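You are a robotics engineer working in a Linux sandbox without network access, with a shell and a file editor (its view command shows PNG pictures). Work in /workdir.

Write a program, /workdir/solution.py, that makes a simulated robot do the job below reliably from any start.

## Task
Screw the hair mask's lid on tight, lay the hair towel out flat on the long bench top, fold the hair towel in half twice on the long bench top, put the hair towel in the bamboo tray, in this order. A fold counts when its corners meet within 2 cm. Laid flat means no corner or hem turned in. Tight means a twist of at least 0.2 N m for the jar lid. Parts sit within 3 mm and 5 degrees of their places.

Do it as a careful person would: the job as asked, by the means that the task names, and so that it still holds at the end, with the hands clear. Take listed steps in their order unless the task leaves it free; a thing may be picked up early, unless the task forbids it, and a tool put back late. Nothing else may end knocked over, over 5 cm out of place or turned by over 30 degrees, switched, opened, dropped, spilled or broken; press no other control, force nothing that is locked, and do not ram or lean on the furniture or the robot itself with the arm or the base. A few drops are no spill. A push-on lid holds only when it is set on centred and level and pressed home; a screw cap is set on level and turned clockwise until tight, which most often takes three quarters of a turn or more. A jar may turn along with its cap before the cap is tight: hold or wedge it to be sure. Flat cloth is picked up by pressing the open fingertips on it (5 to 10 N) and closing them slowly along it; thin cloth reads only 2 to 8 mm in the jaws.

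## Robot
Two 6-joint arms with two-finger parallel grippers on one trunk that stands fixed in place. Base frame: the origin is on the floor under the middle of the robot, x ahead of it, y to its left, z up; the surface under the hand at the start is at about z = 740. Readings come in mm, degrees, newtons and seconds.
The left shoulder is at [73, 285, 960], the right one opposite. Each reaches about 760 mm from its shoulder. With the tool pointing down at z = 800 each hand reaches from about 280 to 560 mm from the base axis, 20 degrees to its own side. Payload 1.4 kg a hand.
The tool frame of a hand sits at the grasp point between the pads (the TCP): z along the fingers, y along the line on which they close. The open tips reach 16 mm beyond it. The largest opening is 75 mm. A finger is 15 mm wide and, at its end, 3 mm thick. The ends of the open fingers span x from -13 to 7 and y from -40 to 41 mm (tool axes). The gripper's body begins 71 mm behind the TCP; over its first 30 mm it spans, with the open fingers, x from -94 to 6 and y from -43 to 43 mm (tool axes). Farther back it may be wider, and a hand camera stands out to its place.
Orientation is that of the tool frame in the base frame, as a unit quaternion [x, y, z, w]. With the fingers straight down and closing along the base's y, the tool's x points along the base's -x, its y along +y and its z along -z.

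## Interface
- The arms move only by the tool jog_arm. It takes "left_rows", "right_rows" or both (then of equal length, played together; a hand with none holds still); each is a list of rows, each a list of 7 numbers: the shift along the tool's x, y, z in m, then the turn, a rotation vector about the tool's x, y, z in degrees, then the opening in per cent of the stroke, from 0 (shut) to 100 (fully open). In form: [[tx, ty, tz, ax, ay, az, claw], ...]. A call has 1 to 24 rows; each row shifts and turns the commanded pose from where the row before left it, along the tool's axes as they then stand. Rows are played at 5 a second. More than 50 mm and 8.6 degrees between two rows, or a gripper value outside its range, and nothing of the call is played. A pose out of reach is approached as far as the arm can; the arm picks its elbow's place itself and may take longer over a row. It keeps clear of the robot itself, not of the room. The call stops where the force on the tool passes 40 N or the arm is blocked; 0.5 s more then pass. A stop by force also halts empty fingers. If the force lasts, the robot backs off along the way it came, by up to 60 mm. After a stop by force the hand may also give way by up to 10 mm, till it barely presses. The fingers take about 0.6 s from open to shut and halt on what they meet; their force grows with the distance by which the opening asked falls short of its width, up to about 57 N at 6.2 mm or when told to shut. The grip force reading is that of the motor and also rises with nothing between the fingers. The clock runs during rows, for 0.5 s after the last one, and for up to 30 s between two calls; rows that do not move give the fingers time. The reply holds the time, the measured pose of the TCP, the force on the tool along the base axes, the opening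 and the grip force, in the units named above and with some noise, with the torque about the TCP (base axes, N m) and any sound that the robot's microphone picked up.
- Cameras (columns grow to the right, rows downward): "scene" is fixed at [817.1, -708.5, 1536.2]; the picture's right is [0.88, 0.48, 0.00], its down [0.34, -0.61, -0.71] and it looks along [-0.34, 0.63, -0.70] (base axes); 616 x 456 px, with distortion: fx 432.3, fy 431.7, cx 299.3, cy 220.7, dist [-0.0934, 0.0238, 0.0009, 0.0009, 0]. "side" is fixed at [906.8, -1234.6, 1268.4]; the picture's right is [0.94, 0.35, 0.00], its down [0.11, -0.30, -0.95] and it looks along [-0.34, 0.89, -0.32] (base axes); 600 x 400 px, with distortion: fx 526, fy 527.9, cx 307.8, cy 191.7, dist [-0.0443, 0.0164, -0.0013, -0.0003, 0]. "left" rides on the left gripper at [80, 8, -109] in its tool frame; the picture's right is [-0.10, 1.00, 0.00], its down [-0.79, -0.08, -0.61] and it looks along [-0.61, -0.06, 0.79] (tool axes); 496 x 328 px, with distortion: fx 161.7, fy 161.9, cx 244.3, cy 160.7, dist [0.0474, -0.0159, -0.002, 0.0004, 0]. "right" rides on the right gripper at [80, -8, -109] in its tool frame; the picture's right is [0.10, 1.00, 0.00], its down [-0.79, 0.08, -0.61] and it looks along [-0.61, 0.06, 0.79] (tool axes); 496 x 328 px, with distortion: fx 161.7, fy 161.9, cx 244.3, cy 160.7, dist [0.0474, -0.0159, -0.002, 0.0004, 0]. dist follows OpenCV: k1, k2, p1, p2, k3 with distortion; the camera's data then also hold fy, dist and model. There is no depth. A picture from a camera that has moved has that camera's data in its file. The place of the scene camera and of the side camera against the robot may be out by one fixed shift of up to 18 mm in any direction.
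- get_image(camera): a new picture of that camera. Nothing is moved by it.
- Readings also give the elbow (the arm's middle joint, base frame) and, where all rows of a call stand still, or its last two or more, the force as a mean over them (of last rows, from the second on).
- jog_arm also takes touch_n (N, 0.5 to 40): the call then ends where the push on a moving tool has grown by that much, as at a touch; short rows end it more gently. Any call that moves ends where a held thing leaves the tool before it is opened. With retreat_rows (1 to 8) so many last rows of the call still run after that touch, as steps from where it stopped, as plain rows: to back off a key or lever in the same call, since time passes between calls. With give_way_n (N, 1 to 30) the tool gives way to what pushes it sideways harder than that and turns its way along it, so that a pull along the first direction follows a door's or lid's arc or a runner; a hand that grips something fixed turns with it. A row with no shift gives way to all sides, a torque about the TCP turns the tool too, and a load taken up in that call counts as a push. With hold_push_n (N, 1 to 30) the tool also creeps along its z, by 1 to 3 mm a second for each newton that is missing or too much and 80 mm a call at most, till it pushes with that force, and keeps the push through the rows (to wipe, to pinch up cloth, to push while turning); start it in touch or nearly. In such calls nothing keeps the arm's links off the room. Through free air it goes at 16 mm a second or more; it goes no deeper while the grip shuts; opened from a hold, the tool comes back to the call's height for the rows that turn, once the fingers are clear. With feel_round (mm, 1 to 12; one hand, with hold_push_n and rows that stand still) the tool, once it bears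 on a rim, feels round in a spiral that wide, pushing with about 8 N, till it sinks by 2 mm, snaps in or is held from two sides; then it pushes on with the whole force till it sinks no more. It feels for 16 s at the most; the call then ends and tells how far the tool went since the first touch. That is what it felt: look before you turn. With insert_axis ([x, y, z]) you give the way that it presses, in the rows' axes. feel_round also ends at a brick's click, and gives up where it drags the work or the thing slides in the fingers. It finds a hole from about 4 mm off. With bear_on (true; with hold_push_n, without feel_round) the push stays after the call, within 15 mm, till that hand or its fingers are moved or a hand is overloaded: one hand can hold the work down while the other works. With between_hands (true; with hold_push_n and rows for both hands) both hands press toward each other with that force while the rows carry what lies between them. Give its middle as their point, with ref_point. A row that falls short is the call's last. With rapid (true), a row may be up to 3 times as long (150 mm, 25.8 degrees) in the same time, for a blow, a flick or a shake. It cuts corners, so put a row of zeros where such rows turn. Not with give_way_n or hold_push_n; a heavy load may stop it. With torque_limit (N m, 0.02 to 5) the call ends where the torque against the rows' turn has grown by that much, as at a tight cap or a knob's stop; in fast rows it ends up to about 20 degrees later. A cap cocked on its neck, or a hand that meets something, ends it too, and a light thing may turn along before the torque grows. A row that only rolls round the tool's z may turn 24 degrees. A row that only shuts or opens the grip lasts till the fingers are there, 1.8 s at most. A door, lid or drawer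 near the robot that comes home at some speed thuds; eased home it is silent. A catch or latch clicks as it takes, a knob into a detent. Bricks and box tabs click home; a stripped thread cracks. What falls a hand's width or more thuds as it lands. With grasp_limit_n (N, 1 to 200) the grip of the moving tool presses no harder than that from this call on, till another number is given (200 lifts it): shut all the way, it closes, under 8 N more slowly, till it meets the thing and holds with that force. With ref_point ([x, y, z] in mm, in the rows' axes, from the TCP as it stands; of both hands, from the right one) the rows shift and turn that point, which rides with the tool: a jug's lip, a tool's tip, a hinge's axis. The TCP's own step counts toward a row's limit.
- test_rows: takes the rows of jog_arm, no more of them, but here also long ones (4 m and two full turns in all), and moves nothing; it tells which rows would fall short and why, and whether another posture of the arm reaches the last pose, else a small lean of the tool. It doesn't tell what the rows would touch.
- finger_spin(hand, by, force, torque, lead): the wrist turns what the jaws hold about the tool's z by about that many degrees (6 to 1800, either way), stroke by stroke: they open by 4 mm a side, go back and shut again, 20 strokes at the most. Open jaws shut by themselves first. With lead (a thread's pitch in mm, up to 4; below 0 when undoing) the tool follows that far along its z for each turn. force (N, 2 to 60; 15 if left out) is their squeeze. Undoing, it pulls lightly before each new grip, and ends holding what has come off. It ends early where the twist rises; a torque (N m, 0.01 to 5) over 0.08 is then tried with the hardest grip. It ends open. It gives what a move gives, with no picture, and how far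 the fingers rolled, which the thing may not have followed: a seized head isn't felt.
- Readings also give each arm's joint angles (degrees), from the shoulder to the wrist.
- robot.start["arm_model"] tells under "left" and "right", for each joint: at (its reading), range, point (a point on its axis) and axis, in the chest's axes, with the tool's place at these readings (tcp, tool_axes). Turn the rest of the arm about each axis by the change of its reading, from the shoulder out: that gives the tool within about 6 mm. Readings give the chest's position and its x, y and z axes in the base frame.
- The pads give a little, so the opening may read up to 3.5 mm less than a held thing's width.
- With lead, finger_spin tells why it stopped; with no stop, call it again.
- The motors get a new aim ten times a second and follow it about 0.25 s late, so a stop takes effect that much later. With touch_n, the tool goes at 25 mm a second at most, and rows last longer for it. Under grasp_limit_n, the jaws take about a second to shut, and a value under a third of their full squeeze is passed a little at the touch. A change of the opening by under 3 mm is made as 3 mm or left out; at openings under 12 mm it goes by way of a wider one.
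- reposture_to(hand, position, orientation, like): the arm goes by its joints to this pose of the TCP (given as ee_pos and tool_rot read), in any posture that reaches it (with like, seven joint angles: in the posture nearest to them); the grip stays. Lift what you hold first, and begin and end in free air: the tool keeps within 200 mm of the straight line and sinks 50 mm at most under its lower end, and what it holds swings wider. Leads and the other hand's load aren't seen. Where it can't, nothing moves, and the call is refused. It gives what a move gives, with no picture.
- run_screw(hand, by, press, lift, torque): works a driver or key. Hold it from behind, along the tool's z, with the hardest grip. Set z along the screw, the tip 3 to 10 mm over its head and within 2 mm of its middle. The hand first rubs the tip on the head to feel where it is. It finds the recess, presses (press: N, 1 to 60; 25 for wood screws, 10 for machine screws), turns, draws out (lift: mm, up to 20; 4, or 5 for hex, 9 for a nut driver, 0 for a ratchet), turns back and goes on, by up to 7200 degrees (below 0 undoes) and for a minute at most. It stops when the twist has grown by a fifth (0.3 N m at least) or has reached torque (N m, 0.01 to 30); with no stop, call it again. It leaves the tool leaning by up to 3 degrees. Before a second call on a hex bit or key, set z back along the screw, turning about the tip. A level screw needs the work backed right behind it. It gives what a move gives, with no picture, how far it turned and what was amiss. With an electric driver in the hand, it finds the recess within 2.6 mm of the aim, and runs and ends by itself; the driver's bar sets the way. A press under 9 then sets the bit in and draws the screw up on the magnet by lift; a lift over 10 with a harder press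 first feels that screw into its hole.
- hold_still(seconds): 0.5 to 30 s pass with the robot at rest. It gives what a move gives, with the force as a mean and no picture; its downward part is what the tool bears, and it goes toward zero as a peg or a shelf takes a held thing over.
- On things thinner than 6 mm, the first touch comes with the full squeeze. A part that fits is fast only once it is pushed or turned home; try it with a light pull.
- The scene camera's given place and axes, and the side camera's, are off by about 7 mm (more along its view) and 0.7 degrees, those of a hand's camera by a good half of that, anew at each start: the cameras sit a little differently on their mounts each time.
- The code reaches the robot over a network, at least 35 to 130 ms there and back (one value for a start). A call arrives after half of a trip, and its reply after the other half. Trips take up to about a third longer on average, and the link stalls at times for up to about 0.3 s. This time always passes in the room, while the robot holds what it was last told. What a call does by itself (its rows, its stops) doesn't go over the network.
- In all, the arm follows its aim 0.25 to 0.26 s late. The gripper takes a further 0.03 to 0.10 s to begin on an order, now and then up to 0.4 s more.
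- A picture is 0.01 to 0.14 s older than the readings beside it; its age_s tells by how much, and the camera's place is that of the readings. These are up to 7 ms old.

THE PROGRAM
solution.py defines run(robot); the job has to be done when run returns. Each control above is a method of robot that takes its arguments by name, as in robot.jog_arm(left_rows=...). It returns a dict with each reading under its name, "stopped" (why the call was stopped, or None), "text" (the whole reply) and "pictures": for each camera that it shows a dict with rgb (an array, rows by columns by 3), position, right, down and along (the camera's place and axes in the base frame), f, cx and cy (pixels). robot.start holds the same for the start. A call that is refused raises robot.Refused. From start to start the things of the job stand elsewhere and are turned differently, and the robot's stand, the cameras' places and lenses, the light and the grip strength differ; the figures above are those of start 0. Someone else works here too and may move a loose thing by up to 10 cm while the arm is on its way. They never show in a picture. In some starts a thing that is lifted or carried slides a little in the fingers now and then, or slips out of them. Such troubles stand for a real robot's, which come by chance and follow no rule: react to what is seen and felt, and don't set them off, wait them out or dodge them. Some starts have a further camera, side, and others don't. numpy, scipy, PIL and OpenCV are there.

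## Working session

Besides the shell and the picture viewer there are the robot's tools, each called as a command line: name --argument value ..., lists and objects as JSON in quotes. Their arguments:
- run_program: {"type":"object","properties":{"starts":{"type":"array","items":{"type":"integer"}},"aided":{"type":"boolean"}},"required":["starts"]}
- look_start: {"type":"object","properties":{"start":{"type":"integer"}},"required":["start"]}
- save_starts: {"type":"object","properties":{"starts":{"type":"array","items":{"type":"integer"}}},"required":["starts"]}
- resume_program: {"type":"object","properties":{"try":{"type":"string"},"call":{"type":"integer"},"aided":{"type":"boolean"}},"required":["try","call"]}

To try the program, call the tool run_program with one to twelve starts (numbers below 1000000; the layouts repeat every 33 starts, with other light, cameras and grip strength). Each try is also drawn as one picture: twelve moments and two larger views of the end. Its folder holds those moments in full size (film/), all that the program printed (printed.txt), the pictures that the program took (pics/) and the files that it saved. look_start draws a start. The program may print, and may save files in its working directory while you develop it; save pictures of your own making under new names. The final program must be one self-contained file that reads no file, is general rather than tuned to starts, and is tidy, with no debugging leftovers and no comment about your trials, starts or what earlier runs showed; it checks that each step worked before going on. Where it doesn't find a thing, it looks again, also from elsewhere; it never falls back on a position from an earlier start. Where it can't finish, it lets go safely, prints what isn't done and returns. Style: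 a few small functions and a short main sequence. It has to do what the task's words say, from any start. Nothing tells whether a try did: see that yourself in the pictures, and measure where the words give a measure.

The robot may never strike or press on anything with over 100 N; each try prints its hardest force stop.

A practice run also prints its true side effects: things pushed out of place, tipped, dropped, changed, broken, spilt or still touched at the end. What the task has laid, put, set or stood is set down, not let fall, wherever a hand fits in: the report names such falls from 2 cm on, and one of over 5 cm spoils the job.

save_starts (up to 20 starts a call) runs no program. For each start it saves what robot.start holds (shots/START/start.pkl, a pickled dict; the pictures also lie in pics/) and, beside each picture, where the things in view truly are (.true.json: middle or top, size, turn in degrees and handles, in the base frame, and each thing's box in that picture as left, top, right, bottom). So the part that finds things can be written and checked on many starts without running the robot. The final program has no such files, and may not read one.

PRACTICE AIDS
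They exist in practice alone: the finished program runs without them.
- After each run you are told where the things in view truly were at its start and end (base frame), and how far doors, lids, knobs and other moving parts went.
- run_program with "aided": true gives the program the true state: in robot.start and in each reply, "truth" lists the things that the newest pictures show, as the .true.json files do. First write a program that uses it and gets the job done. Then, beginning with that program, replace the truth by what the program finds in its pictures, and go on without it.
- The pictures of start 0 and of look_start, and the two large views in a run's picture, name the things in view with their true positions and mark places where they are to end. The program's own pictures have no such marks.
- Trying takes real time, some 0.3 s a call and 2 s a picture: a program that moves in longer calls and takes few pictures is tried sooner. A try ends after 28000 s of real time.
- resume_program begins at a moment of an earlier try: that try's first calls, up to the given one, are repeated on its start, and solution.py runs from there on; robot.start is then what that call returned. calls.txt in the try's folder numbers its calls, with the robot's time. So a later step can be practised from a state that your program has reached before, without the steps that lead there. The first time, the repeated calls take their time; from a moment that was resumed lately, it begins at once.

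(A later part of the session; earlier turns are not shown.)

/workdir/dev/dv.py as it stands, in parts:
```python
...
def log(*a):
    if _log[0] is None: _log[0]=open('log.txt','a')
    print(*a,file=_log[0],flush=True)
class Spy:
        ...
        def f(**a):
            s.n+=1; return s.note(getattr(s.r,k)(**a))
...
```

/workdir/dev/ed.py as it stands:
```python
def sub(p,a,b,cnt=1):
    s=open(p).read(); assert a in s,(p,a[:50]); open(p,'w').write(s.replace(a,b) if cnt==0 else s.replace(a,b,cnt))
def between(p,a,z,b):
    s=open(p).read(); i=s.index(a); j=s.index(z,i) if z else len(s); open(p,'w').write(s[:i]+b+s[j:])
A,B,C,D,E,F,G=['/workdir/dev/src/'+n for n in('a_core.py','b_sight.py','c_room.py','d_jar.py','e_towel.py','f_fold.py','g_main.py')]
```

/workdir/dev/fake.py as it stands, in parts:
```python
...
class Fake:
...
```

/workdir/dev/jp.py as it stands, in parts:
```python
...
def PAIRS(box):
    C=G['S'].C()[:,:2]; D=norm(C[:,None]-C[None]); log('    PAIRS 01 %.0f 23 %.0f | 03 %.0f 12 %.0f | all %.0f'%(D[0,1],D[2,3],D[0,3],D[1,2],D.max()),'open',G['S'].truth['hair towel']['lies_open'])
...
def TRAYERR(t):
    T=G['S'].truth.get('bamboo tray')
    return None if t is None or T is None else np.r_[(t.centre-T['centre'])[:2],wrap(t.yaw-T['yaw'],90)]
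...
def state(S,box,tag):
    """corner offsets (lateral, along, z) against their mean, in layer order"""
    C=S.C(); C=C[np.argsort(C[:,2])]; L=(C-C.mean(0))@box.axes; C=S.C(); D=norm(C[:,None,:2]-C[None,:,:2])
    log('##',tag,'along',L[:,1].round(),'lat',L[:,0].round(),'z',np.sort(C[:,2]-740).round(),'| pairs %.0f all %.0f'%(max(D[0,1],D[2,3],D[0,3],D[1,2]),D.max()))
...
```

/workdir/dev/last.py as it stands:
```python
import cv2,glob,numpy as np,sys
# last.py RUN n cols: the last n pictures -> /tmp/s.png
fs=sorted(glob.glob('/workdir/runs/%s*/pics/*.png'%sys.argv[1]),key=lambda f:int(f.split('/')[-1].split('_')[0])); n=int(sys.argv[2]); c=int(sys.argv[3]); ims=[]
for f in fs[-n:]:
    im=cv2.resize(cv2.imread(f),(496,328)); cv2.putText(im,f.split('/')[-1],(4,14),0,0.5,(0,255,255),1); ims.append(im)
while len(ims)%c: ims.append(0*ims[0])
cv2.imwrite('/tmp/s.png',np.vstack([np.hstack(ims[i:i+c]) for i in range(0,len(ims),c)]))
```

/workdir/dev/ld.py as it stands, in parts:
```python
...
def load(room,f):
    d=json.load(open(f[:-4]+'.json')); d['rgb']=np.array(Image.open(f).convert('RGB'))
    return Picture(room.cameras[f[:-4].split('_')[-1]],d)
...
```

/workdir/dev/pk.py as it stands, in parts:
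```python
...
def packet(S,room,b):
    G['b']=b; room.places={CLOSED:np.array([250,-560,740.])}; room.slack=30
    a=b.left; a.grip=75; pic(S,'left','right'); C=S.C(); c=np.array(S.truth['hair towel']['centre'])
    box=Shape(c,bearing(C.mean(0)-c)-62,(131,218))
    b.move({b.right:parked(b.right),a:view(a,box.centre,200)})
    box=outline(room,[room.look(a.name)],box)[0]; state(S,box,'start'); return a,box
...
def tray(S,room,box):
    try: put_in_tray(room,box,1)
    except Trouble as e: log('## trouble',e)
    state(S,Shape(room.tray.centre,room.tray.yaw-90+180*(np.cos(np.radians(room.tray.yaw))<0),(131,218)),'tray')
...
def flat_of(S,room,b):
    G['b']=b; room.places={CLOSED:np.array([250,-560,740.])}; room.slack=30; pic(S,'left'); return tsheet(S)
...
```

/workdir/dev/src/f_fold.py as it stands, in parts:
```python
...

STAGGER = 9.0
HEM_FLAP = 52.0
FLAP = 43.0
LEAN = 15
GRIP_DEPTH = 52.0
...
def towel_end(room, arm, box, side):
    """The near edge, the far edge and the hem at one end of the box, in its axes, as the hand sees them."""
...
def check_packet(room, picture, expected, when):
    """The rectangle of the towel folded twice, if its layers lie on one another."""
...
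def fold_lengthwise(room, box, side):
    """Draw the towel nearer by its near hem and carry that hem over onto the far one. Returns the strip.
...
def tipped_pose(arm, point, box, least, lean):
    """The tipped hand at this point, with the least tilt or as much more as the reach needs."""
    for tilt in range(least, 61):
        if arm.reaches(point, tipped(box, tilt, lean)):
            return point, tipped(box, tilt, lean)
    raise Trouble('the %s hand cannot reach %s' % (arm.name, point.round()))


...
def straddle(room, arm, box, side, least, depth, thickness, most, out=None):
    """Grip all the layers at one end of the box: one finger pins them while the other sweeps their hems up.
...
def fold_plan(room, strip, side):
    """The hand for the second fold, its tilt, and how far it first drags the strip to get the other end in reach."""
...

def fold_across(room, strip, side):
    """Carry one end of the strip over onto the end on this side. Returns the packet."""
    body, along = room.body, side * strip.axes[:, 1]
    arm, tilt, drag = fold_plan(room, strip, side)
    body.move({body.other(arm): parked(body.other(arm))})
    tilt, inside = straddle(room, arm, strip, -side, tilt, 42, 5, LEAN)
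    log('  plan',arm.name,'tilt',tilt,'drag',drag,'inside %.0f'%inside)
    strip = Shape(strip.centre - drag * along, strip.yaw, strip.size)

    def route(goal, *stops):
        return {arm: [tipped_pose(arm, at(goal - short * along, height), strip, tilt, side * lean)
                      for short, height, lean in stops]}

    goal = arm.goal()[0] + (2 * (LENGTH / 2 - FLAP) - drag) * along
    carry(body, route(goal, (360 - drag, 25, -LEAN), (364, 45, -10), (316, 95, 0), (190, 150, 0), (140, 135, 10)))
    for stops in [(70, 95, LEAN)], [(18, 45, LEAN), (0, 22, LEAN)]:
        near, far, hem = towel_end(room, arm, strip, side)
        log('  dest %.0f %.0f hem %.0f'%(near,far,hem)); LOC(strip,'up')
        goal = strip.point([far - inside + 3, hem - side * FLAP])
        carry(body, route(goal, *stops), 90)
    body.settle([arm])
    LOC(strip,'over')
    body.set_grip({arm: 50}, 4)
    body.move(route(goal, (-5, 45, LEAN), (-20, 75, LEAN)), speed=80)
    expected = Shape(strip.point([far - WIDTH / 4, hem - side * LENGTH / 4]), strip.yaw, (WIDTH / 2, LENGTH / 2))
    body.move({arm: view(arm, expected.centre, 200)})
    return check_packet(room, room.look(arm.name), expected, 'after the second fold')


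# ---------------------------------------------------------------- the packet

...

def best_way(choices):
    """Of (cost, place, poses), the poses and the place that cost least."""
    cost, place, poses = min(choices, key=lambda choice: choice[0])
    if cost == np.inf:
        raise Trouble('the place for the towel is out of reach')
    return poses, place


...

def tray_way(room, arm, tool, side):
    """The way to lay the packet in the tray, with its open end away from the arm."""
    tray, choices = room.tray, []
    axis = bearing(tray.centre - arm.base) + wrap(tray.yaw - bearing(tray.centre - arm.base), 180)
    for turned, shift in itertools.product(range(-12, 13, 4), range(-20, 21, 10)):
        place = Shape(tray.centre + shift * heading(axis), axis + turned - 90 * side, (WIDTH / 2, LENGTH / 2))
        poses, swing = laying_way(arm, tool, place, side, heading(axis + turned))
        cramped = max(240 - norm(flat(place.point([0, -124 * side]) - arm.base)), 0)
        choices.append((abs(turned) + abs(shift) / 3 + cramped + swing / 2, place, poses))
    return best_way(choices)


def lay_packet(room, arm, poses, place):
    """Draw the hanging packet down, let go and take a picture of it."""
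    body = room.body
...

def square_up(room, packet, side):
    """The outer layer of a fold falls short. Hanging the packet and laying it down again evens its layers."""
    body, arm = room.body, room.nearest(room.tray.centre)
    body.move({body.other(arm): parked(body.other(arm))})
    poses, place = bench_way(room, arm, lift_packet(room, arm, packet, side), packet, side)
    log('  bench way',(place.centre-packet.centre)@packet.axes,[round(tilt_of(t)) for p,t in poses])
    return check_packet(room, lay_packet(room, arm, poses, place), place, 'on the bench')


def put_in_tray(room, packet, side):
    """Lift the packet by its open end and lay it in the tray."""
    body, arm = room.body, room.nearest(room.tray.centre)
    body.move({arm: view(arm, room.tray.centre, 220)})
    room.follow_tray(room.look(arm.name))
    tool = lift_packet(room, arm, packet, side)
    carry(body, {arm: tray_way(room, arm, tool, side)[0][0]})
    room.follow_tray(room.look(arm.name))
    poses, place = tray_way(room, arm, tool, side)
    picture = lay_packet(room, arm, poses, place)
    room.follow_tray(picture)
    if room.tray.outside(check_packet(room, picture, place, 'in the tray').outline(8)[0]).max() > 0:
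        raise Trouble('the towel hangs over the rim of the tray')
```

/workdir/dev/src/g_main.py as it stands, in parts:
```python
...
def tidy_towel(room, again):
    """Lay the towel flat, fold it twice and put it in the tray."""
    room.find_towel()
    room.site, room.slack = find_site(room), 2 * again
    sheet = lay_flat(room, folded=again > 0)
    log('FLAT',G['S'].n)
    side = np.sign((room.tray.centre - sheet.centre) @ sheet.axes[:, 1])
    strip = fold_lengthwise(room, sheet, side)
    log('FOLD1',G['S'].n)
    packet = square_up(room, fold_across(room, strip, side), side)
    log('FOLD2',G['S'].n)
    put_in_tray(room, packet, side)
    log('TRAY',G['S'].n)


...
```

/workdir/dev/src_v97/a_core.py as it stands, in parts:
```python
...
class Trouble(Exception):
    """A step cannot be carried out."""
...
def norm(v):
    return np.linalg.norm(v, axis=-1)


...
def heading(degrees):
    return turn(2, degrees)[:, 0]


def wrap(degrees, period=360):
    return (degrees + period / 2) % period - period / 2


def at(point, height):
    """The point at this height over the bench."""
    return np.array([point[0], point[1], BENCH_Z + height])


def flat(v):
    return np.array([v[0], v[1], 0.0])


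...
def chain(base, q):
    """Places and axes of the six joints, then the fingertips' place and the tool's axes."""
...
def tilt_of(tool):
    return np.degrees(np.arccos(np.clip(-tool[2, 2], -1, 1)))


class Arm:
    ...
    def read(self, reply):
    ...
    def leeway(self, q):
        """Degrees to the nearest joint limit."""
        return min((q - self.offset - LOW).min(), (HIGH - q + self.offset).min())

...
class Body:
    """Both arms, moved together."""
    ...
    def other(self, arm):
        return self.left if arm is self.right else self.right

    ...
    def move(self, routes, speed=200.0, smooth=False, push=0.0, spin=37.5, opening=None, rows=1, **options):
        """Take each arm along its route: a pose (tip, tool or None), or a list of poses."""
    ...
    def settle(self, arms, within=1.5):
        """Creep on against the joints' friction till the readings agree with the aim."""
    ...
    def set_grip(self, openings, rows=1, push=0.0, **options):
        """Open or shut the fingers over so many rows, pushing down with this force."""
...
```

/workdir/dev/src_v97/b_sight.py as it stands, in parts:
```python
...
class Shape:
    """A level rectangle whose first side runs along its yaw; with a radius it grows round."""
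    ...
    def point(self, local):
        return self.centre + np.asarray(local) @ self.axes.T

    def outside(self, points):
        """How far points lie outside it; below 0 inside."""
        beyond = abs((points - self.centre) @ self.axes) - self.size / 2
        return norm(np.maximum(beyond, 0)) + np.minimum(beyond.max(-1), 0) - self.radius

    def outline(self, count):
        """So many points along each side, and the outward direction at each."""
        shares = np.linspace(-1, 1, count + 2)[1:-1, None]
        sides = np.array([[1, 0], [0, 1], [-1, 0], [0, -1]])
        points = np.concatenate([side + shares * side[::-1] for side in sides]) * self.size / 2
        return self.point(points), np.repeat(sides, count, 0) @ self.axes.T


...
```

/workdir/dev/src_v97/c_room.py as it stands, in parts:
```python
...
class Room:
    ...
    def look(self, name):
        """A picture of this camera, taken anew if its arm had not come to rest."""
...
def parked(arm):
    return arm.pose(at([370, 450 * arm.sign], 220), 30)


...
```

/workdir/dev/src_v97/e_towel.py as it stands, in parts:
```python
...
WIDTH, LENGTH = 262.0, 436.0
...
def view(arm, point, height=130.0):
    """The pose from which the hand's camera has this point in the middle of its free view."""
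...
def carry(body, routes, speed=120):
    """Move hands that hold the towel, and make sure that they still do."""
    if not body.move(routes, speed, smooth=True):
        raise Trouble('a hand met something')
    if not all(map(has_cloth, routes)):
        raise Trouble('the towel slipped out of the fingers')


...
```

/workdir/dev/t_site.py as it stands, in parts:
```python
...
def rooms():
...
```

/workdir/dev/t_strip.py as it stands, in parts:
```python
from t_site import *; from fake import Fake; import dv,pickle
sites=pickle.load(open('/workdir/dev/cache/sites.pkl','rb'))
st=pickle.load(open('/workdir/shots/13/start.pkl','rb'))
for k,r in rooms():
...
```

resume_program --try "runs/051_start13" --call 82 --aided true

```text
start 13: the program ran to its end; ended at 277 s after 115 calls; force stops 0; side effects: hair towel is still touched; picture: runs/104_start13/film.png
truly, at the start (base frame, mm): hair mask jar middle [363.0, -487.0, 768.0], turned 156.0 degrees; jar lid middle [368.0, -353.0, 753.0], turned -7.0 degrees; hair towel middle [632.0, -355.0, 760.0], its own corners [[559.0, -262.0, 743.0], [686.0, -261.0, 743.0], [757.0, -326.0, 752.0], [597.0, -461.0, 750.0]], 28% lying open; long bench top top [635.0, 135.0, 740.0], turned -90.0 degrees; towel basket top [472.0, 290.0, 745.0], turned -104.0 degrees; jar board middle [343.0, -277.0, 744.0], turned -111.0 degrees; bamboo tray middle [472.0, 290.0, 755.0], turned -104.0 degrees
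truly, at the end (base frame, mm): hair mask jar middle [363.0, -487.0, 768.0], turned 156.0 degrees; jar lid middle [368.0, -354.0, 753.0], turned -7.0 degrees; hair towel middle [516.0, -141.0, 749.0], its own corners [[542.0, 37.0, 749.0], [543.0, 27.0, 748.0], [622.0, -311.0, 746.0], [624.0, -300.0, 749.0]], 44% lying open; long bench top top [635.0, 135.0, 740.0], turned -90.0 degrees; towel basket top [472.0, 290.0, 745.0], turned -104.0 degrees; jar board middle [343.0, -277.0, 744.0], turned -111.0 degrees; bamboo tray middle [472.0, 290.0, 755.0], turned -104.0 degrees
```

```bash
cd /workdir; grep -v sway runs/104*/log.txt | cut -c1-220; python dev/last.py 104 24 4
```

```text
  first [-142.  122.  209.] [-129.  134. -218.]
    before [8] (-131,219,3) (131,214,3) (126,-216,8) (-126,-217,3) top 11.0 tips [-103.  200.   50.   41.] [-104. -201.   58.   41.]
pinch [('left', 5.0, 0), ('right', 8.7, 0)]
    pinched [14] (-108,217,2) (119,213,3) (111,-221,3) (-122,-211,3) top 17.0 tips [-114.  191.    0.    5.] [-104. -201.    4.    9.]
  dest [-56.  69. 209.] [ -67.   65. -220.]
    up [18] (-41,219,107) (79,209,3) (63,-220,3) (-62,-206,101) top 125.0 tips [-44. 197. 108.   5.] [ -49. -195.  116.    9.]
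  dest [-63.  70. 211.] [ -64.   65. -219.]
    up [21] (-11,219,69) (79,209,3) (63,-220,3) (-33,-205,58) top 85.0 tips [-14. 197.  69.   5.] [ -24. -194.   76.    9.]
  dest [-62.  70. 212.] [ -64.   65. -219.]
    up [24] (13,220,38) (79,209,3) (63,-220,3) (-11,-204,27) top 53.0 tips [  9. 198.  39.   5.] [  -1. -194.   44.    9.]
    over [29] (21,223,20) (79,211,3) (63,-221,3) (-5,-203,14) top 32.0 tips [ 16. 199.  20.   5.] [  12. -195.   23.    9.]
  strip end left -63 73 hem 205 width 136
  strip end right -62 74 hem -221 width 136
    the first fold [34] (80,210,13) (78,209,3) (61,-223,3) (67,-212,13) top 24.0 tips [  7. 182. 143.  50.] [   2. -188.  152.   50.]
    PAIRS 01 3 23 13 | 03 423 12 432 | all 434 open 0.52
FOLD1 34
  end right -69 69 hem -216
   STOP 45 stopped in row 5 (right hand): the held thing left the tool; the commanded pose 
## right depth 56 tilt 14 gap 7.9 7.9 before (58,35,-149) (65,24,-139) shut (18,23,-4) (33,24,7) up (19,22,-9) (34,22,4) after (29,11,-67) (42,-7,-41)
  end left -66 72 hem 202
   STOP 68 stopped in row 6 (left hand): the held thing left the tool; the commanded pose i
## left depth 56 tilt 6 gap 8.0 7.5 before (74,15,-131) (72,14,-141) shut (50,10,12) (48,5,5) up (47,12,4) (43,8,-4) after (59,19,-58) (54,16,-65)
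  end right -69 90 hem -190
  end right -69 85 hem -191
## right depth 56 tilt 14 gap 8.4 7.8 before (28,11,-68) (41,-7,-42) shut (20,8,5) (21,15,36) up (21,8,1) (23,15,32) after (37,25,-59) (41,14,-56)
  end left -64 73 hem 198
   STOP 112 stopped in row 5 (left hand): the held thing left the tool; the commanded pose i
ERROR File "solution.py", line 9, in run File "/workdir/dev/pk.py", line 241, in griptest File "/workdir/dev/src/a_core.py", line 286, in move dv.Trouble: the left hand cannot reach [505. -38. 855.]
```

```bash
cd /workdir; cp -r dev/src dev/src_v104; cat > dev/_e.py <<'E'
from ed import *
sub(F,"STAGGER = 9.0","STAGGER = 7.0")
sub(F,"FLAP = 43.0\nLEAN","FLAP = 49.0\nLEAN")
between(F,"def fold_across","# ---------------------------------------------------------------- the packet",'''def fold_across(room, strip, side):
    """Carry one end of the strip over onto the end on this side. Returns the packet."""
    body, along = room.body, side * strip.axes[:, 1]
    arm, tilt, drag = fold_plan(room, strip, side)
    body.move({body.other(arm): parked(body.other(arm))})
    tilt, inside = straddle(room, arm, strip, -side, tilt, 56, 5, LEAN)
    log('  plan',arm.name,'tilt',tilt,'drag',drag,'inside %.0f'%inside)
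    strip = Shape(strip.centre - drag * along, strip.yaw, strip.size)

    def route(goal, *stops):
        return {arm: [tipped_pose(arm, at(goal - short * along, height), strip, tilt, side * lean)
                      for short, height, lean in stops]}

    goal = arm.goal()[0] + (330 - drag) * along
    carry(body, route(goal, (338 - drag, 25, -LEAN), (342, 45, -10), (295, 95, 0), (178, 145, 0), (130, 130, 10)))
    for stops in [(65, 92, LEAN)], [(18, 47, LEAN), (0, 25, LEAN)]:
        near, far, hem = towel_end(room, arm, strip, side)
        log('  dest %.0f %.0f hem %.0f'%(near,far,hem)); LOC(strip,'up')
        goal = strip.point([far - inside + 3, hem - side * FLAP])
        carry(body, route(goal, *stops), 90)
    body.settle([arm])
    LOC(strip,'over')
    body.set_grip({arm: 54}, 4)
    body.move(route(goal, (-12, 35, LEAN), (-30, 55, LEAN), (-40, 85, LEAN)), speed=80)
    expected = Shape(strip.point([far - WIDTH / 4, hem - side * LENGTH / 4]), strip.yaw, (WIDTH / 2, LENGTH / 2))
    body.move({arm: view(arm, expected.centre, 200)})
    return check_packet(room, room.look(arm.name), expected, 'after the second fold')


''')
between(F,"def best_way","def tray_way","")
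sub(F,'''        choices.append((abs(turned) + abs(shift) / 3 + cramped + swing / 2, place, poses))
    return best_way(choices)
''','''        choices.append((abs(turned) + abs(shift) / 3 + cramped + swing / 2, place, poses))
    cost, place, poses = min(choices, key=lambda choice: choice[0])
    if cost == np.inf:
        raise Trouble('the tray is out of reach')
    return poses, place
''')
between(F,"def square_up","def put_in_tray","")
sub(G,"square_up(room, fold_across(room, strip, side), side)","fold_across(room, strip, side)")
E
cd dev; python _e.py; cat > t_reach.py <<'E'
"""reach of the folds and the carry on every layout, on the kinematic stand-in with ideal sight"""
from t_site import *; from fake import Fake; import dv,pickle,traceback
for n in 'log LOC PAIRS PIC TW TRAYERR'.split(): setattr(dv,n,lambda *a:None)
dv.G={}
sites=pickle.load(open('/workdir/dev/cache/sites.pkl','rb'))
st=pickle.load(open('/workdir/shots/13/start.pkl','rb'))
dv.towel_end=lambda room,arm,box,side:(-box.size[0]/2-2,box.size[0]/2,side*box.size[1]/2)
dv.outline=lambda room,p,e:(e,0)
want=list(map(int,sys.argv[2:])); dx=float(sys.argv[1])
for k,r in rooms():
    if want and k not in want: continue
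    F=Fake(st); F.hold=8; r.body=b=Body(F); r.look=lambda n:None; r.follow_tray=lambda p:None; r.slack=9; r.robot=F
    c,y=sites[k]; box=Shape(c+dx*heading(y),y,(WIDTH,LENGTH)); out=[]; rec=[]
    play=b.play
    def spy(paths,**o):
        for a,p in paths.items(): rec.extend((a,q) for q,g in p)
        return play(paths,**o)
    b.play=spy
    dv.log=lambda *a: out.append('%s t%d D%d'%(a[1][0],a[3],a[5])) if a[0].startswith('  plan') else None
    try:
        b.move({a:view(a,box.point([0,170*a.sign]),170) for a in b.arms}); rec.clear()
        s=fold_lengthwise(r,box,1); T=[chain(a.base,q)[2:] for a,q in rec]
        out.append('minx %.0f maxtilt %.0f'%(min(t[0][0] for t in T),max(tilt_of(t[1]) for t in T if t[0][2]<800)))
        out.append('yaw %d'%(s.yaw-box.yaw)); out.append('strip %s tray %.0f'%(((s.centre-box.centre)@box.axes).round(),s.outside(r.tray.outline(20)[0]).min()))
        p=fold_across(r,s,1); n=len(rec)
        tw=dv.tray_way
        def t2(*a):
            P,pl=tw(*a); 'turned' in out[-1] or out.append('t%.0f turned %.0f shift %.0f r0 %.0f lean %.0f'%(np.degrees(np.arcsin(abs(a[2][1,2]))),wrap(pl.yaw+90-r.tray.yaw,180),(pl.centre-r.tray.centre)@pl.axes[:,1],norm(flat(P[0][0]-b.left.base)),np.degrees(np.arcsin(P[-2][1][:,2]@pl.axes[:,1])))); return P,pl
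        dv.tray_way=t2
        try: put_in_tray(r,p,1)
        finally: dv.tray_way=tw
        out.append('leeway %.1f t %.0f'%(min(a.leeway(q) for a,q in rec),F.t))
    except Trouble as e: out.append('TROUBLE %s in %s'%(e,[f.name for f in traceback.extract_tb(e.__traceback__)][1:3]))
    print(k,*out,flush=True)
E
export OMP_NUM_THREADS=1 OPENBLAS_NUM_THREADS=1; (timeout 500 python t_reach.py 10 $(seq 0 16) > /tmp/r1 2>&1 &  timeout 500 python t_reach.py 10 $(seq 17 32) > /tmp/r2 2>&1; wait); cat /tmp/r1 /tmp/r2 | cut -c1-170
```

```text
0 minx 324 maxtilt 3 yaw -10 strip [-54.   7.] tray 69 r t7 D120 t0 turned 0 shift 0 r0 253 lean -12 leeway 1.9 t 121
1 minx 324 maxtilt 3 yaw -10 strip [-54.   7.] tray 65 r t6 D100 t0 turned 0 shift 0 r0 254 lean -12 leeway 2.2 t 121
2 minx 373 maxtilt 7 yaw 0 strip [-65. -13.] tray 41 r t24 D100 t0 turned 0 shift 0 r0 303 lean -2 leeway 0.3 t 120
3 minx 319 maxtilt 3 yaw -10 strip [-44.   7.] tray 54 r t3 D0 t0 turned 0 shift 0 r0 270 lean -10 leeway 2.2 t 119
4 minx 292 maxtilt 5 yaw -15 strip [-33.   7.] tray 70 r t0 D0 t0 turned 0 shift 0 r0 304 lean -4 leeway 1.8 t 117
5 minx 344 maxtilt 3 yaw -5 strip [-54.   7.] tray 54 r t13 D100 t0 turned 0 shift 0 r0 258 lean -12 leeway 2.1 t 120
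6 minx 288 maxtilt 3 yaw -14 strip [-33. -13.] tray 92 r t3 D40 t0 turned 0 shift 0 r0 258 lean -12 leeway 2.0 t 119
7 minx 315 maxtilt 7 yaw -10 strip [-34.  17.] tray 42 r t8 D20 t0 turned 0 shift 0 r0 315 lean -0 leeway 2.0 t 118
8 minx 310 maxtilt 3 yaw -10 strip [-44.   7.] tray 63 r t5 D80 t0 turned 0 shift 20 r0 244 lean -14 leeway 1.9 t 120
9 minx 352 maxtilt 9 yaw -4 strip [-34.   7.] tray 41 r t9 D0 t0 turned 0 shift 0 r0 297 lean -4 leeway 2.6 t 118
10 minx 286 maxtilt 31 yaw 5 strip [-6.  7.] tray 73 l t0 D0 TROUBLE the tray is out of reach in ['put_in_tray', 't2']
11 minx 326 maxtilt 3 yaw -10 strip [-54.   7.] tray 92 r t7 D80 t0 turned 0 shift 0 r0 284 lean -10 leeway 2.4 t 121
12 minx 358 maxtilt 3 yaw -5 strip [-54.   7.] tray 82 r t8 D40 t0 turned 0 shift 0 r0 270 lean -14 leeway 1.8 t 120
13 minx 363 maxtilt 6 yaw 0 strip [-55.   7.] tray 79 r t13 D40 t0 turned 0 shift 0 r0 292 lean -8 leeway 2.4 t 120
14 minx 337 maxtilt 3 yaw -5 strip [-54.   7.] tray 78 r t11 D120 t0 turned 0 shift 0 r0 286 lean -8 leeway 2.2 t 122
15 minx 331 maxtilt 3 yaw -4 strip [-44.   7.] tray 37 r t9 D80 t0 turned 0 shift 0 r0 291 lean -8 leeway 1.8 t 118
16 minx 312 maxtilt 3 yaw -9 strip [-44.  -3.] tray 79 r t6 D60 t0 turned 0 shift 0 r0 267 lean -10 leeway 1.9 t 118
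17 minx 298 maxtilt 2 yaw -10 strip [-34.   7.] tray 50 r t0 D20 t0 turned 0 shift 20 r0 199 lean -22 leeway 2.1 t 119
18 minx 284 maxtilt 13 yaw -10 strip [-14.   7.] tray 41 r t0 D0 t0 turned 0 shift 0 r0 274 lean -10 leeway 1.5 t 120
19 minx 325 maxtilt 3 yaw -10 strip [-54.   7.] tray 84 r t8 D80 t0 turned 0 shift 0 r0 290 lean -6 leeway 1.8 t 120
20 minx 343 maxtilt 8 yaw 0 strip [-55.   7.] tray 73 r t11 D80 t0 turned 0 shift 0 r0 332 lean 2 leeway 2.3 t 121
21 minx 326 maxtilt 3 yaw -10 strip [-54.   7.] tray 83 r t11 D100 t0 turned 0 shift 0 r0 241 lean -16 leeway 1.8 t 122
22 minx 291 maxtilt 7 yaw -15 strip [-33.  17.] tray 58 r t0 D0 t0 turned 0 shift 10 r0 244 lean -16 leeway 2.4 t 118
23 minx 331 maxtilt 3 yaw -4 strip [-44.   7.] tray 67 r t9 D120 t0 turned 0 shift 0 r0 255 lean -12 leeway 2.1 t 121
24 minx 312 maxtilt 3 yaw -15 strip [-53.   7.] tray 83 r t6 D40 t0 turned 0 shift 0 r0 284 lean -8 leeway 1.9 t 118
25 minx 304 maxtilt 3 yaw -15 strip [-53.   7.] tray 77 r t3 D40 t0 turned 0 shift 10 r0 236 lean -16 leeway 2.5 t 120
26 minx 323 maxtilt 3 yaw -10 strip [-54.   7.] tray 90 r t8 D100 t0 turned 0 shift 0 r0 313 lean -8 leeway 2.0 t 123
27 minx 305 maxtilt 3 yaw -10 strip [-44.  -3.] tray 72 r t0 D20 t0 turned 0 shift 10 r0 242 lean -16 leeway 1.9 t 118
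28 minx 344 maxtilt 3 yaw -5 strip [-54.   7.] tray 67 r t10 D80 t0 turned 0 shift 0 r0 237 lean -18 leeway 2.4 t 122
29 minx 304 maxtilt 3 yaw -15 strip [-43.   7.] tray 50 r t5 D60 t0 turned 0 shift 0 r0 290 lean -8 leeway 2.1 t 118
30 minx 295 maxtilt 3 yaw -14 strip [-33.  -3.] tray 81 r t3 D0 t0 turned 0 shift 0 r0 305 lean -4 leeway 1.8 t 117
31 minx 326 maxtilt 3 yaw -10 strip [-54.   7.] tray 88 r t9 D120 t0 turned 0 shift 0 r0 294 lean -10 leeway 2.2 t 123
32 minx 324 maxtilt 3 yaw -10 strip [-54.   7.] tray 79 r t7 D80 t0 turned 0 shift 0 r0 283 lean -10 leeway 1.8 t 121
```

```bash
cd /workdir; cat > solution.py <<'E'
import sys; sys.path.insert(0,'/workdir/dev')
from pk import *
@guard
def run(S,room,b):
    strip=fold_lengthwise(room,flat_of(S,room,b),1); log('FOLD1',S.n)
    box=fold_across(room,strip,1); state(S,box,'fold2')
    tray(S,room,box)
E
```

```text
(no output)
```

resume_program --try "runs/051_start13" --call 82 --aided true

```text
start 13: the program ran to its end; ended at 260 s after 93 calls; force stops 0; side effects: none; picture: runs/105_start13/film.png
truly, at the start (base frame, mm): hair mask jar middle [363.0, -487.0, 768.0], turned 156.0 degrees; jar lid middle [368.0, -353.0, 753.0], turned -7.0 degrees; hair towel middle [632.0, -355.0, 760.0], its own corners [[559.0, -262.0, 743.0], [686.0, -261.0, 743.0], [757.0, -326.0, 752.0], [597.0, -461.0, 750.0]], 28% lying open; long bench top top [635.0, 135.0, 740.0], turned -90.0 degrees; towel basket top [472.0, 290.0, 745.0], turned -104.0 degrees; jar board middle [343.0, -277.0, 744.0], turned -111.0 degrees; bamboo tray middle [472.0, 290.0, 755.0], turned -104.0 degrees
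truly, at the end (base frame, mm): hair mask jar middle [363.0, -487.0, 768.0], turned 156.0 degrees; jar lid middle [368.0, -354.0, 753.0], turned -7.0 degrees; hair towel middle [480.0, 305.0, 758.0], its own corners [[546.0, 219.0, 753.0], [568.0, 228.0, 748.0], [560.0, 217.0, 761.0], [563.0, 220.0, 751.0]], 26% lying open; long bench top top [635.0, 135.0, 740.0], turned -90.0 degrees; towel basket top [472.0, 290.0, 745.0], turned -104.0 degrees; bamboo tray middle [472.0, 290.0, 755.0], turned -104.0 degrees; jar board middle [343.0, -277.0, 744.0], turned -111.0 degrees
```

```bash
cd /workdir; grep -v sway runs/105*/log.txt | cut -c1-220; python dev/last.py 105 9 3
```

```text
  first [-142.  122.  209.] [-129.  134. -218.]
    before [8] (-131,219,3) (131,214,3) (126,-216,8) (-126,-217,3) top 11.0 tips [-103.  200.   49.   41.] [-104. -200.   57.   41.]
pinch [('left', 5.9, 0), ('right', 3.6, 1)]
    pinched [14] (-108,218,2) (119,213,3) (108,-222,3) (-122,-208,3) top 16.0 tips [-113.  191.    0.    6.] [-105. -200.    4.    4.]
  dest [-62.  72. 205.] [ -65.   60. -227.]
    up [18] (-41,219,103) (81,204,3) (57,-227,3) (-63,-205,103) top 125.0 tips [-45. 196. 107.   4.] [ -50. -195.  116.    4.]
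  dest [-60.  72. 205.] [ -75.   59. -227.]
    up [21] (-7,215,67) (81,204,3) (57,-227,3) (-42,-209,62) top 85.0 tips [-12. 193.  70.   4.] [ -28. -198.   76.    4.]
  dest [-59.  71. 207.] [ -71.   60. -227.]
    up [24] (18,213,37) (81,204,3) (57,-227,3) (-20,-209,30) top 53.0 tips [ 12. 191.  40.   4.] [  -7. -198.   44.    4.]
    over [29] (25,216,18) (81,206,3) (55,-229,3) (-12,-208,14) top 32.0 tips [ 20. 194.  21.   4.] [   4. -199.   17.    4.]
  strip end left -55 82 hem 203 width 137
  strip end right -67 65 hem -222 width 132
    the first fold [34] (89,203,11) (81,210,3) (55,-225,3) (61,-215,10) top 24.0 tips [  7. 183. 143.  50.] [   2. -187.  152.   50.]
    PAIRS 01 11 23 12 | 03 419 12 435 | all 435 open 0.52
FOLD1 34
  end right -66 69 hem -214
    touch [42] (73,215,11) (64,222,3) (55,-213,3) (61,-203,10) top 24.0 tips [  17. -194.   12.   74.]
    down [43] (73,215,11) (64,222,3) (53,-213,3) (58,-202,10) top 25.0 tips [  13. -193.    7.   74.]
   STOP 46 stopped in row 6 (right hand): the held thing left the tool; the commanded pose 
    straddled [49] (75,203,11) (65,210,3) (40,-207,3) (51,-197,13) top 30.0 tips [  15. -174.    8.    8.]
  plan right tilt 23 drag 0 inside 54
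  dest -59 79 hem 213
    up [51] (75,203,11) (65,210,3) (41,17,111) (51,25,138) top 151.0 tips [ 13.  42. 126.   6.]
  dest -59 81 hem 212
    up [53] (75,203,11) (65,210,3) (53,77,75) (64,87,101) top 115.0 tips [ 26. 104.  89.   6.]
    over [58] (74,208,12) (65,215,3) (54,132,27) (69,147,43) top 60.0 tips [ 30. 162.  29.   6.]
CHECK after the second fold [154.5 234.8] dent 14 at [-3.2 18.9] -2.3
    after the second fold [62] (59,112,10) (50,118,3) (58,110,21) (56,122,15) top 42.0 tips [-29.  -9. 194.  54.]
    PAIRS 01 11 23 12 | 03 10 12 11 | all 12 open 0.27
## fold2 along [ 2. -3.  6. -5.] lat [-6.  3.  0.  2.] z [ 3. 10. 15. 21.] | pairs 12 all 12
tray err [-9.5  3.9 -0.1] was [-1.7 10.2  0. ]
  end left -84 62 hem 98
   SHORT 67 left row 1: the arm would meet the other arm
  end left -83 64 hem 98
    touch [74] (58,95,10) (49,101,3) (57,94,21) (55,105,15) top 43.0 tips [-6. 72. 11. 75.] [-25. -29. 195.  54.]
    down [75] (58,96,10) (49,101,3) (56,94,21) (55,104,15) top 44.0 tips [-6. 73.  3. 75.] [-25. -29. 195.  54.]
    straddled [80] (50,79,23) (43,73,6) (56,81,55) (44,81,25) top 60.0 tips [-10.  46.  13.  12.] [-24. -29. 196.  54.]
    up [81] (50,54,207) (40,50,192) (56,54,242) (46,55,213) top 246.0 tips [ -8.  22. 207.  12.]
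tray err [-3.4 11.1 -1.3] was [-9.5  3.9 -0.1]
    over [89] (49,86,33) (42,83,14) (52,79,70) (48,81,39) top 73.0 tips [-1. 57. 19. 11.]
tray err [-8.6  5.9  0.1] was [-3.4 11.1 -1.3]
CHECK in the tray [148.6 236.2] dent 18 at [-7.1 14.5] 3.2
    in the tray [93] (59,96,13) (44,115,8) (57,110,21) (53,112,11) top 44.0 tips
    PAIRS 01 24 23 4 | 03 17 12 14 | all 24 open 0.26
## tray along [  7.   4. -12.   2.] lat [-9.  0.  5.  4.] z [ 8. 11. 13. 21.] | pairs 24 all 24
```

```bash
cd /workdir; cat > /tmp/f4.py <<'E'
import glob,re,numpy as np,sys
P=lambda l:np.array([[int(v) for v in m] for m in re.findall(r'\((-?\d+),(-?\d+),(-?\d+)\)',l)])
T=lambda l:[np.array(m.split(),float) for m in re.findall(r'\[([-\d\. ]{12,})\]',l.split('tips')[1])]
for f in sorted(glob.glob('runs/0[6-9]*/log.txt')+glob.glob('runs/1*/log.txt')):
    if f[5:8]<sys.argv[1]: continue
    L=open(f).read().split('\n'); D={}
    for i,l in enumerate(L):
        w=l.split()
        if not w: continue
        if w[0] in('end','down','straddled','over'): D[w[0]]=l
        if l.strip().startswith(('in the tray','on the bench')):
            C=P(l); d0=P(D['down']); s0=P(D['straddled']); ov=P(D['over'])
            a,b=sorted(([0,1],[2,3]),key=lambda p:d0[p,2].sum()); a=sorted(a,key=lambda i:d0[i,2]); l1=a[0]; o=[l1,a[1],3-a[1],3-l1]
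            ts=T(D['straddled'])[0]; rel=lambda X:(X[o]-X[o].mean(0)).round().astype(int)
            print(f[5:16],w[2][:4],'out %3d gap %2d'%(ts[0]-float(D['end'].split()[2]),ts[3]),'along',rel(d0)[:,1],'d',rel(C)[:,1]-rel(d0)[:,1],'lat',rel(d0)[:,0],'d',rel(C)[:,0]-rel(d0)[:,0],'zs',s0[o,2],'z',C[o,2])
E
python /tmp/f4.py 060
```

```text
063_start40 benc out  89 gap 12 along [  7   2   9 -19] d [-19  -2   1  19] lat [-3  3  3 -2] d [-1  0  0  1] zs [ 9 18 26 46] z [ 3 10 15 33]
063_start40 tray out 107 gap 13 along [-8  2  9 -4] d [ 0  0  3 -2] lat [-7  2  5 -1] d [ 7  0 -3 -3] zs [ 9 17 25 50] z [ 8 10 10 26]
063_start40 benc out  98 gap 12 along [ 2  0  7 -9] d [-9  0  1  7] lat [-4  0  2  0] d [ 4  0  0 -2] zs [ 6 16 24 51] z [ 3  6  8 22]
063_start40 tray out  93 gap 13 along [-8  2 10 -4] d [ 8 -5 -4  2] lat [ 0  1  3 -4] d [ 3  4  1 -7] zs [ 9 16 16 53] z [ 8 13 13 30]
063_start41 benc out 100 gap 12 along [  4  -4  10 -10] d [-21   1   2  17] lat [  0   2 -11   8] d [ 1 -1 -1  2] zs [ 3 17 23 55] z [ 3  3  3 31]
063_start41 benc out  89 gap 13 along [  8   2  10 -18] d [-10  -3   0  12] lat [ 16   7 -20  -2] d [-2 -1 -2  4] zs [ 9 21 21 43] z [ 3 10  8 17]
063_start41 tray out  91 gap 14 along [-3 -1 12 -8] d [-9 -1  2  8] lat [ 14   6 -22   2] d [ 5  1 -1 -5] zs [ 6 15 13 47] z [ 8 13 11 20]
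063_start44 benc out  92 gap 11 along [-9  1  7  0] d [-3  0 -2  6] lat [ 4  5 -4 -5] d [ 3 -1  2 -3] zs [ 8 15 21 57] z [ 3  4  8 19]
063_start44 tray out  86 gap 13 along [-12   2   5   6] d [-2 -3  0  3] lat [ 6  4 -2 -8] d [ 4  2  0 -8] zs [ 7  5 11 33] z [12  8 14 20]
063_start47 benc out  81 gap 13 along [ 1 -1  8 -8] d [-15  -3   3  16] lat [ 1  4  1 -5] d [-2  0  2  0] zs [ 2 11 19 53] z [ 3  3  3 30]
063_start47 tray out  99 gap 15 along [-11  -4  10   5] d [-8  6 -1  3] lat [-4  3  4 -4] d [ 3  1  0 -3] zs [ 4 12  4 36] z [ 8 14 11 41]
063_start47 benc out  85 gap 12 along [  6   3  10 -20] d [-11  -1   0  14] lat [-1  4  0 -3] d [ 0  0  0 -1] zs [ 7 17 28 48] z [ 3  7  9 23]
063_start47 tray out  89 gap 16 along [-5  2  9 -6] d [ 2  0  0 -1] lat [-1  5  2 -5] d [ 0 -1  0 -1] zs [ 9 12 13 49] z [ 8 12 16 27]
076_start44 benc out  72 gap 12 along [-8  0  6  2] d [ 0 -4 -2  6] lat [ 4  5 -4 -6] d [ 1 -2  3  0] zs [ 3  8 15 50] z [ 3  9 15 25]
076_start44 tray out  84 gap 14 along [-11   1   5   4] d [ 0 -1  1  2] lat [ 5  2 -2 -6] d [ 2  1 -1 -2] zs [ 7  3  5 27] z [ 8  9 16 26]
077_start47 benc out  65 gap 12 along [ 0  0  8 -8] d [  1  -8 -10  16] lat [ 1  3  1 -6] d [-6 -9  8  7] zs [ 3  3 20 55] z [ 3  8 20 44]
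077_start47 tray out  97 gap 15 along [ 3 -5 -2  5] d [-7  4 12 -9] lat [-5 -6  9  2] d [ 5 12 -9 -8] zs [ 5 20 29 68] z [ 8 13 16 26]
078_start48 benc out  62 gap 12 along [  8   5   7 -20] d [ 3  1 -4 -1] lat [ 2  6  0 -9] d [-8 -1  3  8] zs [ 3  8 18 34] z [ 3  7 13 27]
078_start48 tray out  58 gap 12 along [ 11   7   4 -21] d [ 1  1 -3  1] lat [-5  5  3 -2] d [ 3 -1  3 -6] zs [ 3 11 21 39] z [ 8 14 20 27]
078_start52 benc out  71 gap 12 along [ 0  1  8 -8] d [-5  2  0  2] lat [-2  0  5 -2] d [-2 -2 -2  6] zs [ 8 14 19 55] z [ 3  6  8 23]
078_start52 tray out  71 gap 12 along [-3  4  8 -8] d [ -7 -10   6  10] lat [-4 -2  2  3] d [ 2  6  0 -7] zs [ 4  9 14 57] z [ 8 11  8 29]
078_start54 benc out  57 gap 12 along [  7   5   4 -16] d [-1  3 -2  1] lat [ 2  5  2 -9] d [-4 -3  3  4] zs [ 3 10 39 40] z [ 3  8 15 29]
078_start54 tray out  64 gap 11 along [  6   8   2 -16] d [-6  2  0  4] lat [-1  3  6 -7] d [-1 -1  0  3] zs [ 3 15 37 50] z [ 8 11 19 29]
080_start13 tray out  60 gap 13 along [ 20  14 -16 -18] d [-4  0  7 -4] lat [-3  4 -3  1] d [-5 -3  7  3] zs [ 3 11 22 47] z [ 8 10 19 39]
083_start48 tray out  73 gap 13 along [ 1 -2  9 -7] d [-7  8  1 -2] lat [  2   3   5 -10] d [ 3  0 -2 -1] zs [ 3 15 18 61] z [ 8 10 15 26]
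105_start13 tray out  73 gap 12 along [ 2 -3  5 -5] d [ 5 -9 -1  7] lat [-6  4  0  2] d [-3  2  0  2] zs [ 6 23 25 55] z [ 8 13 11 21]
```

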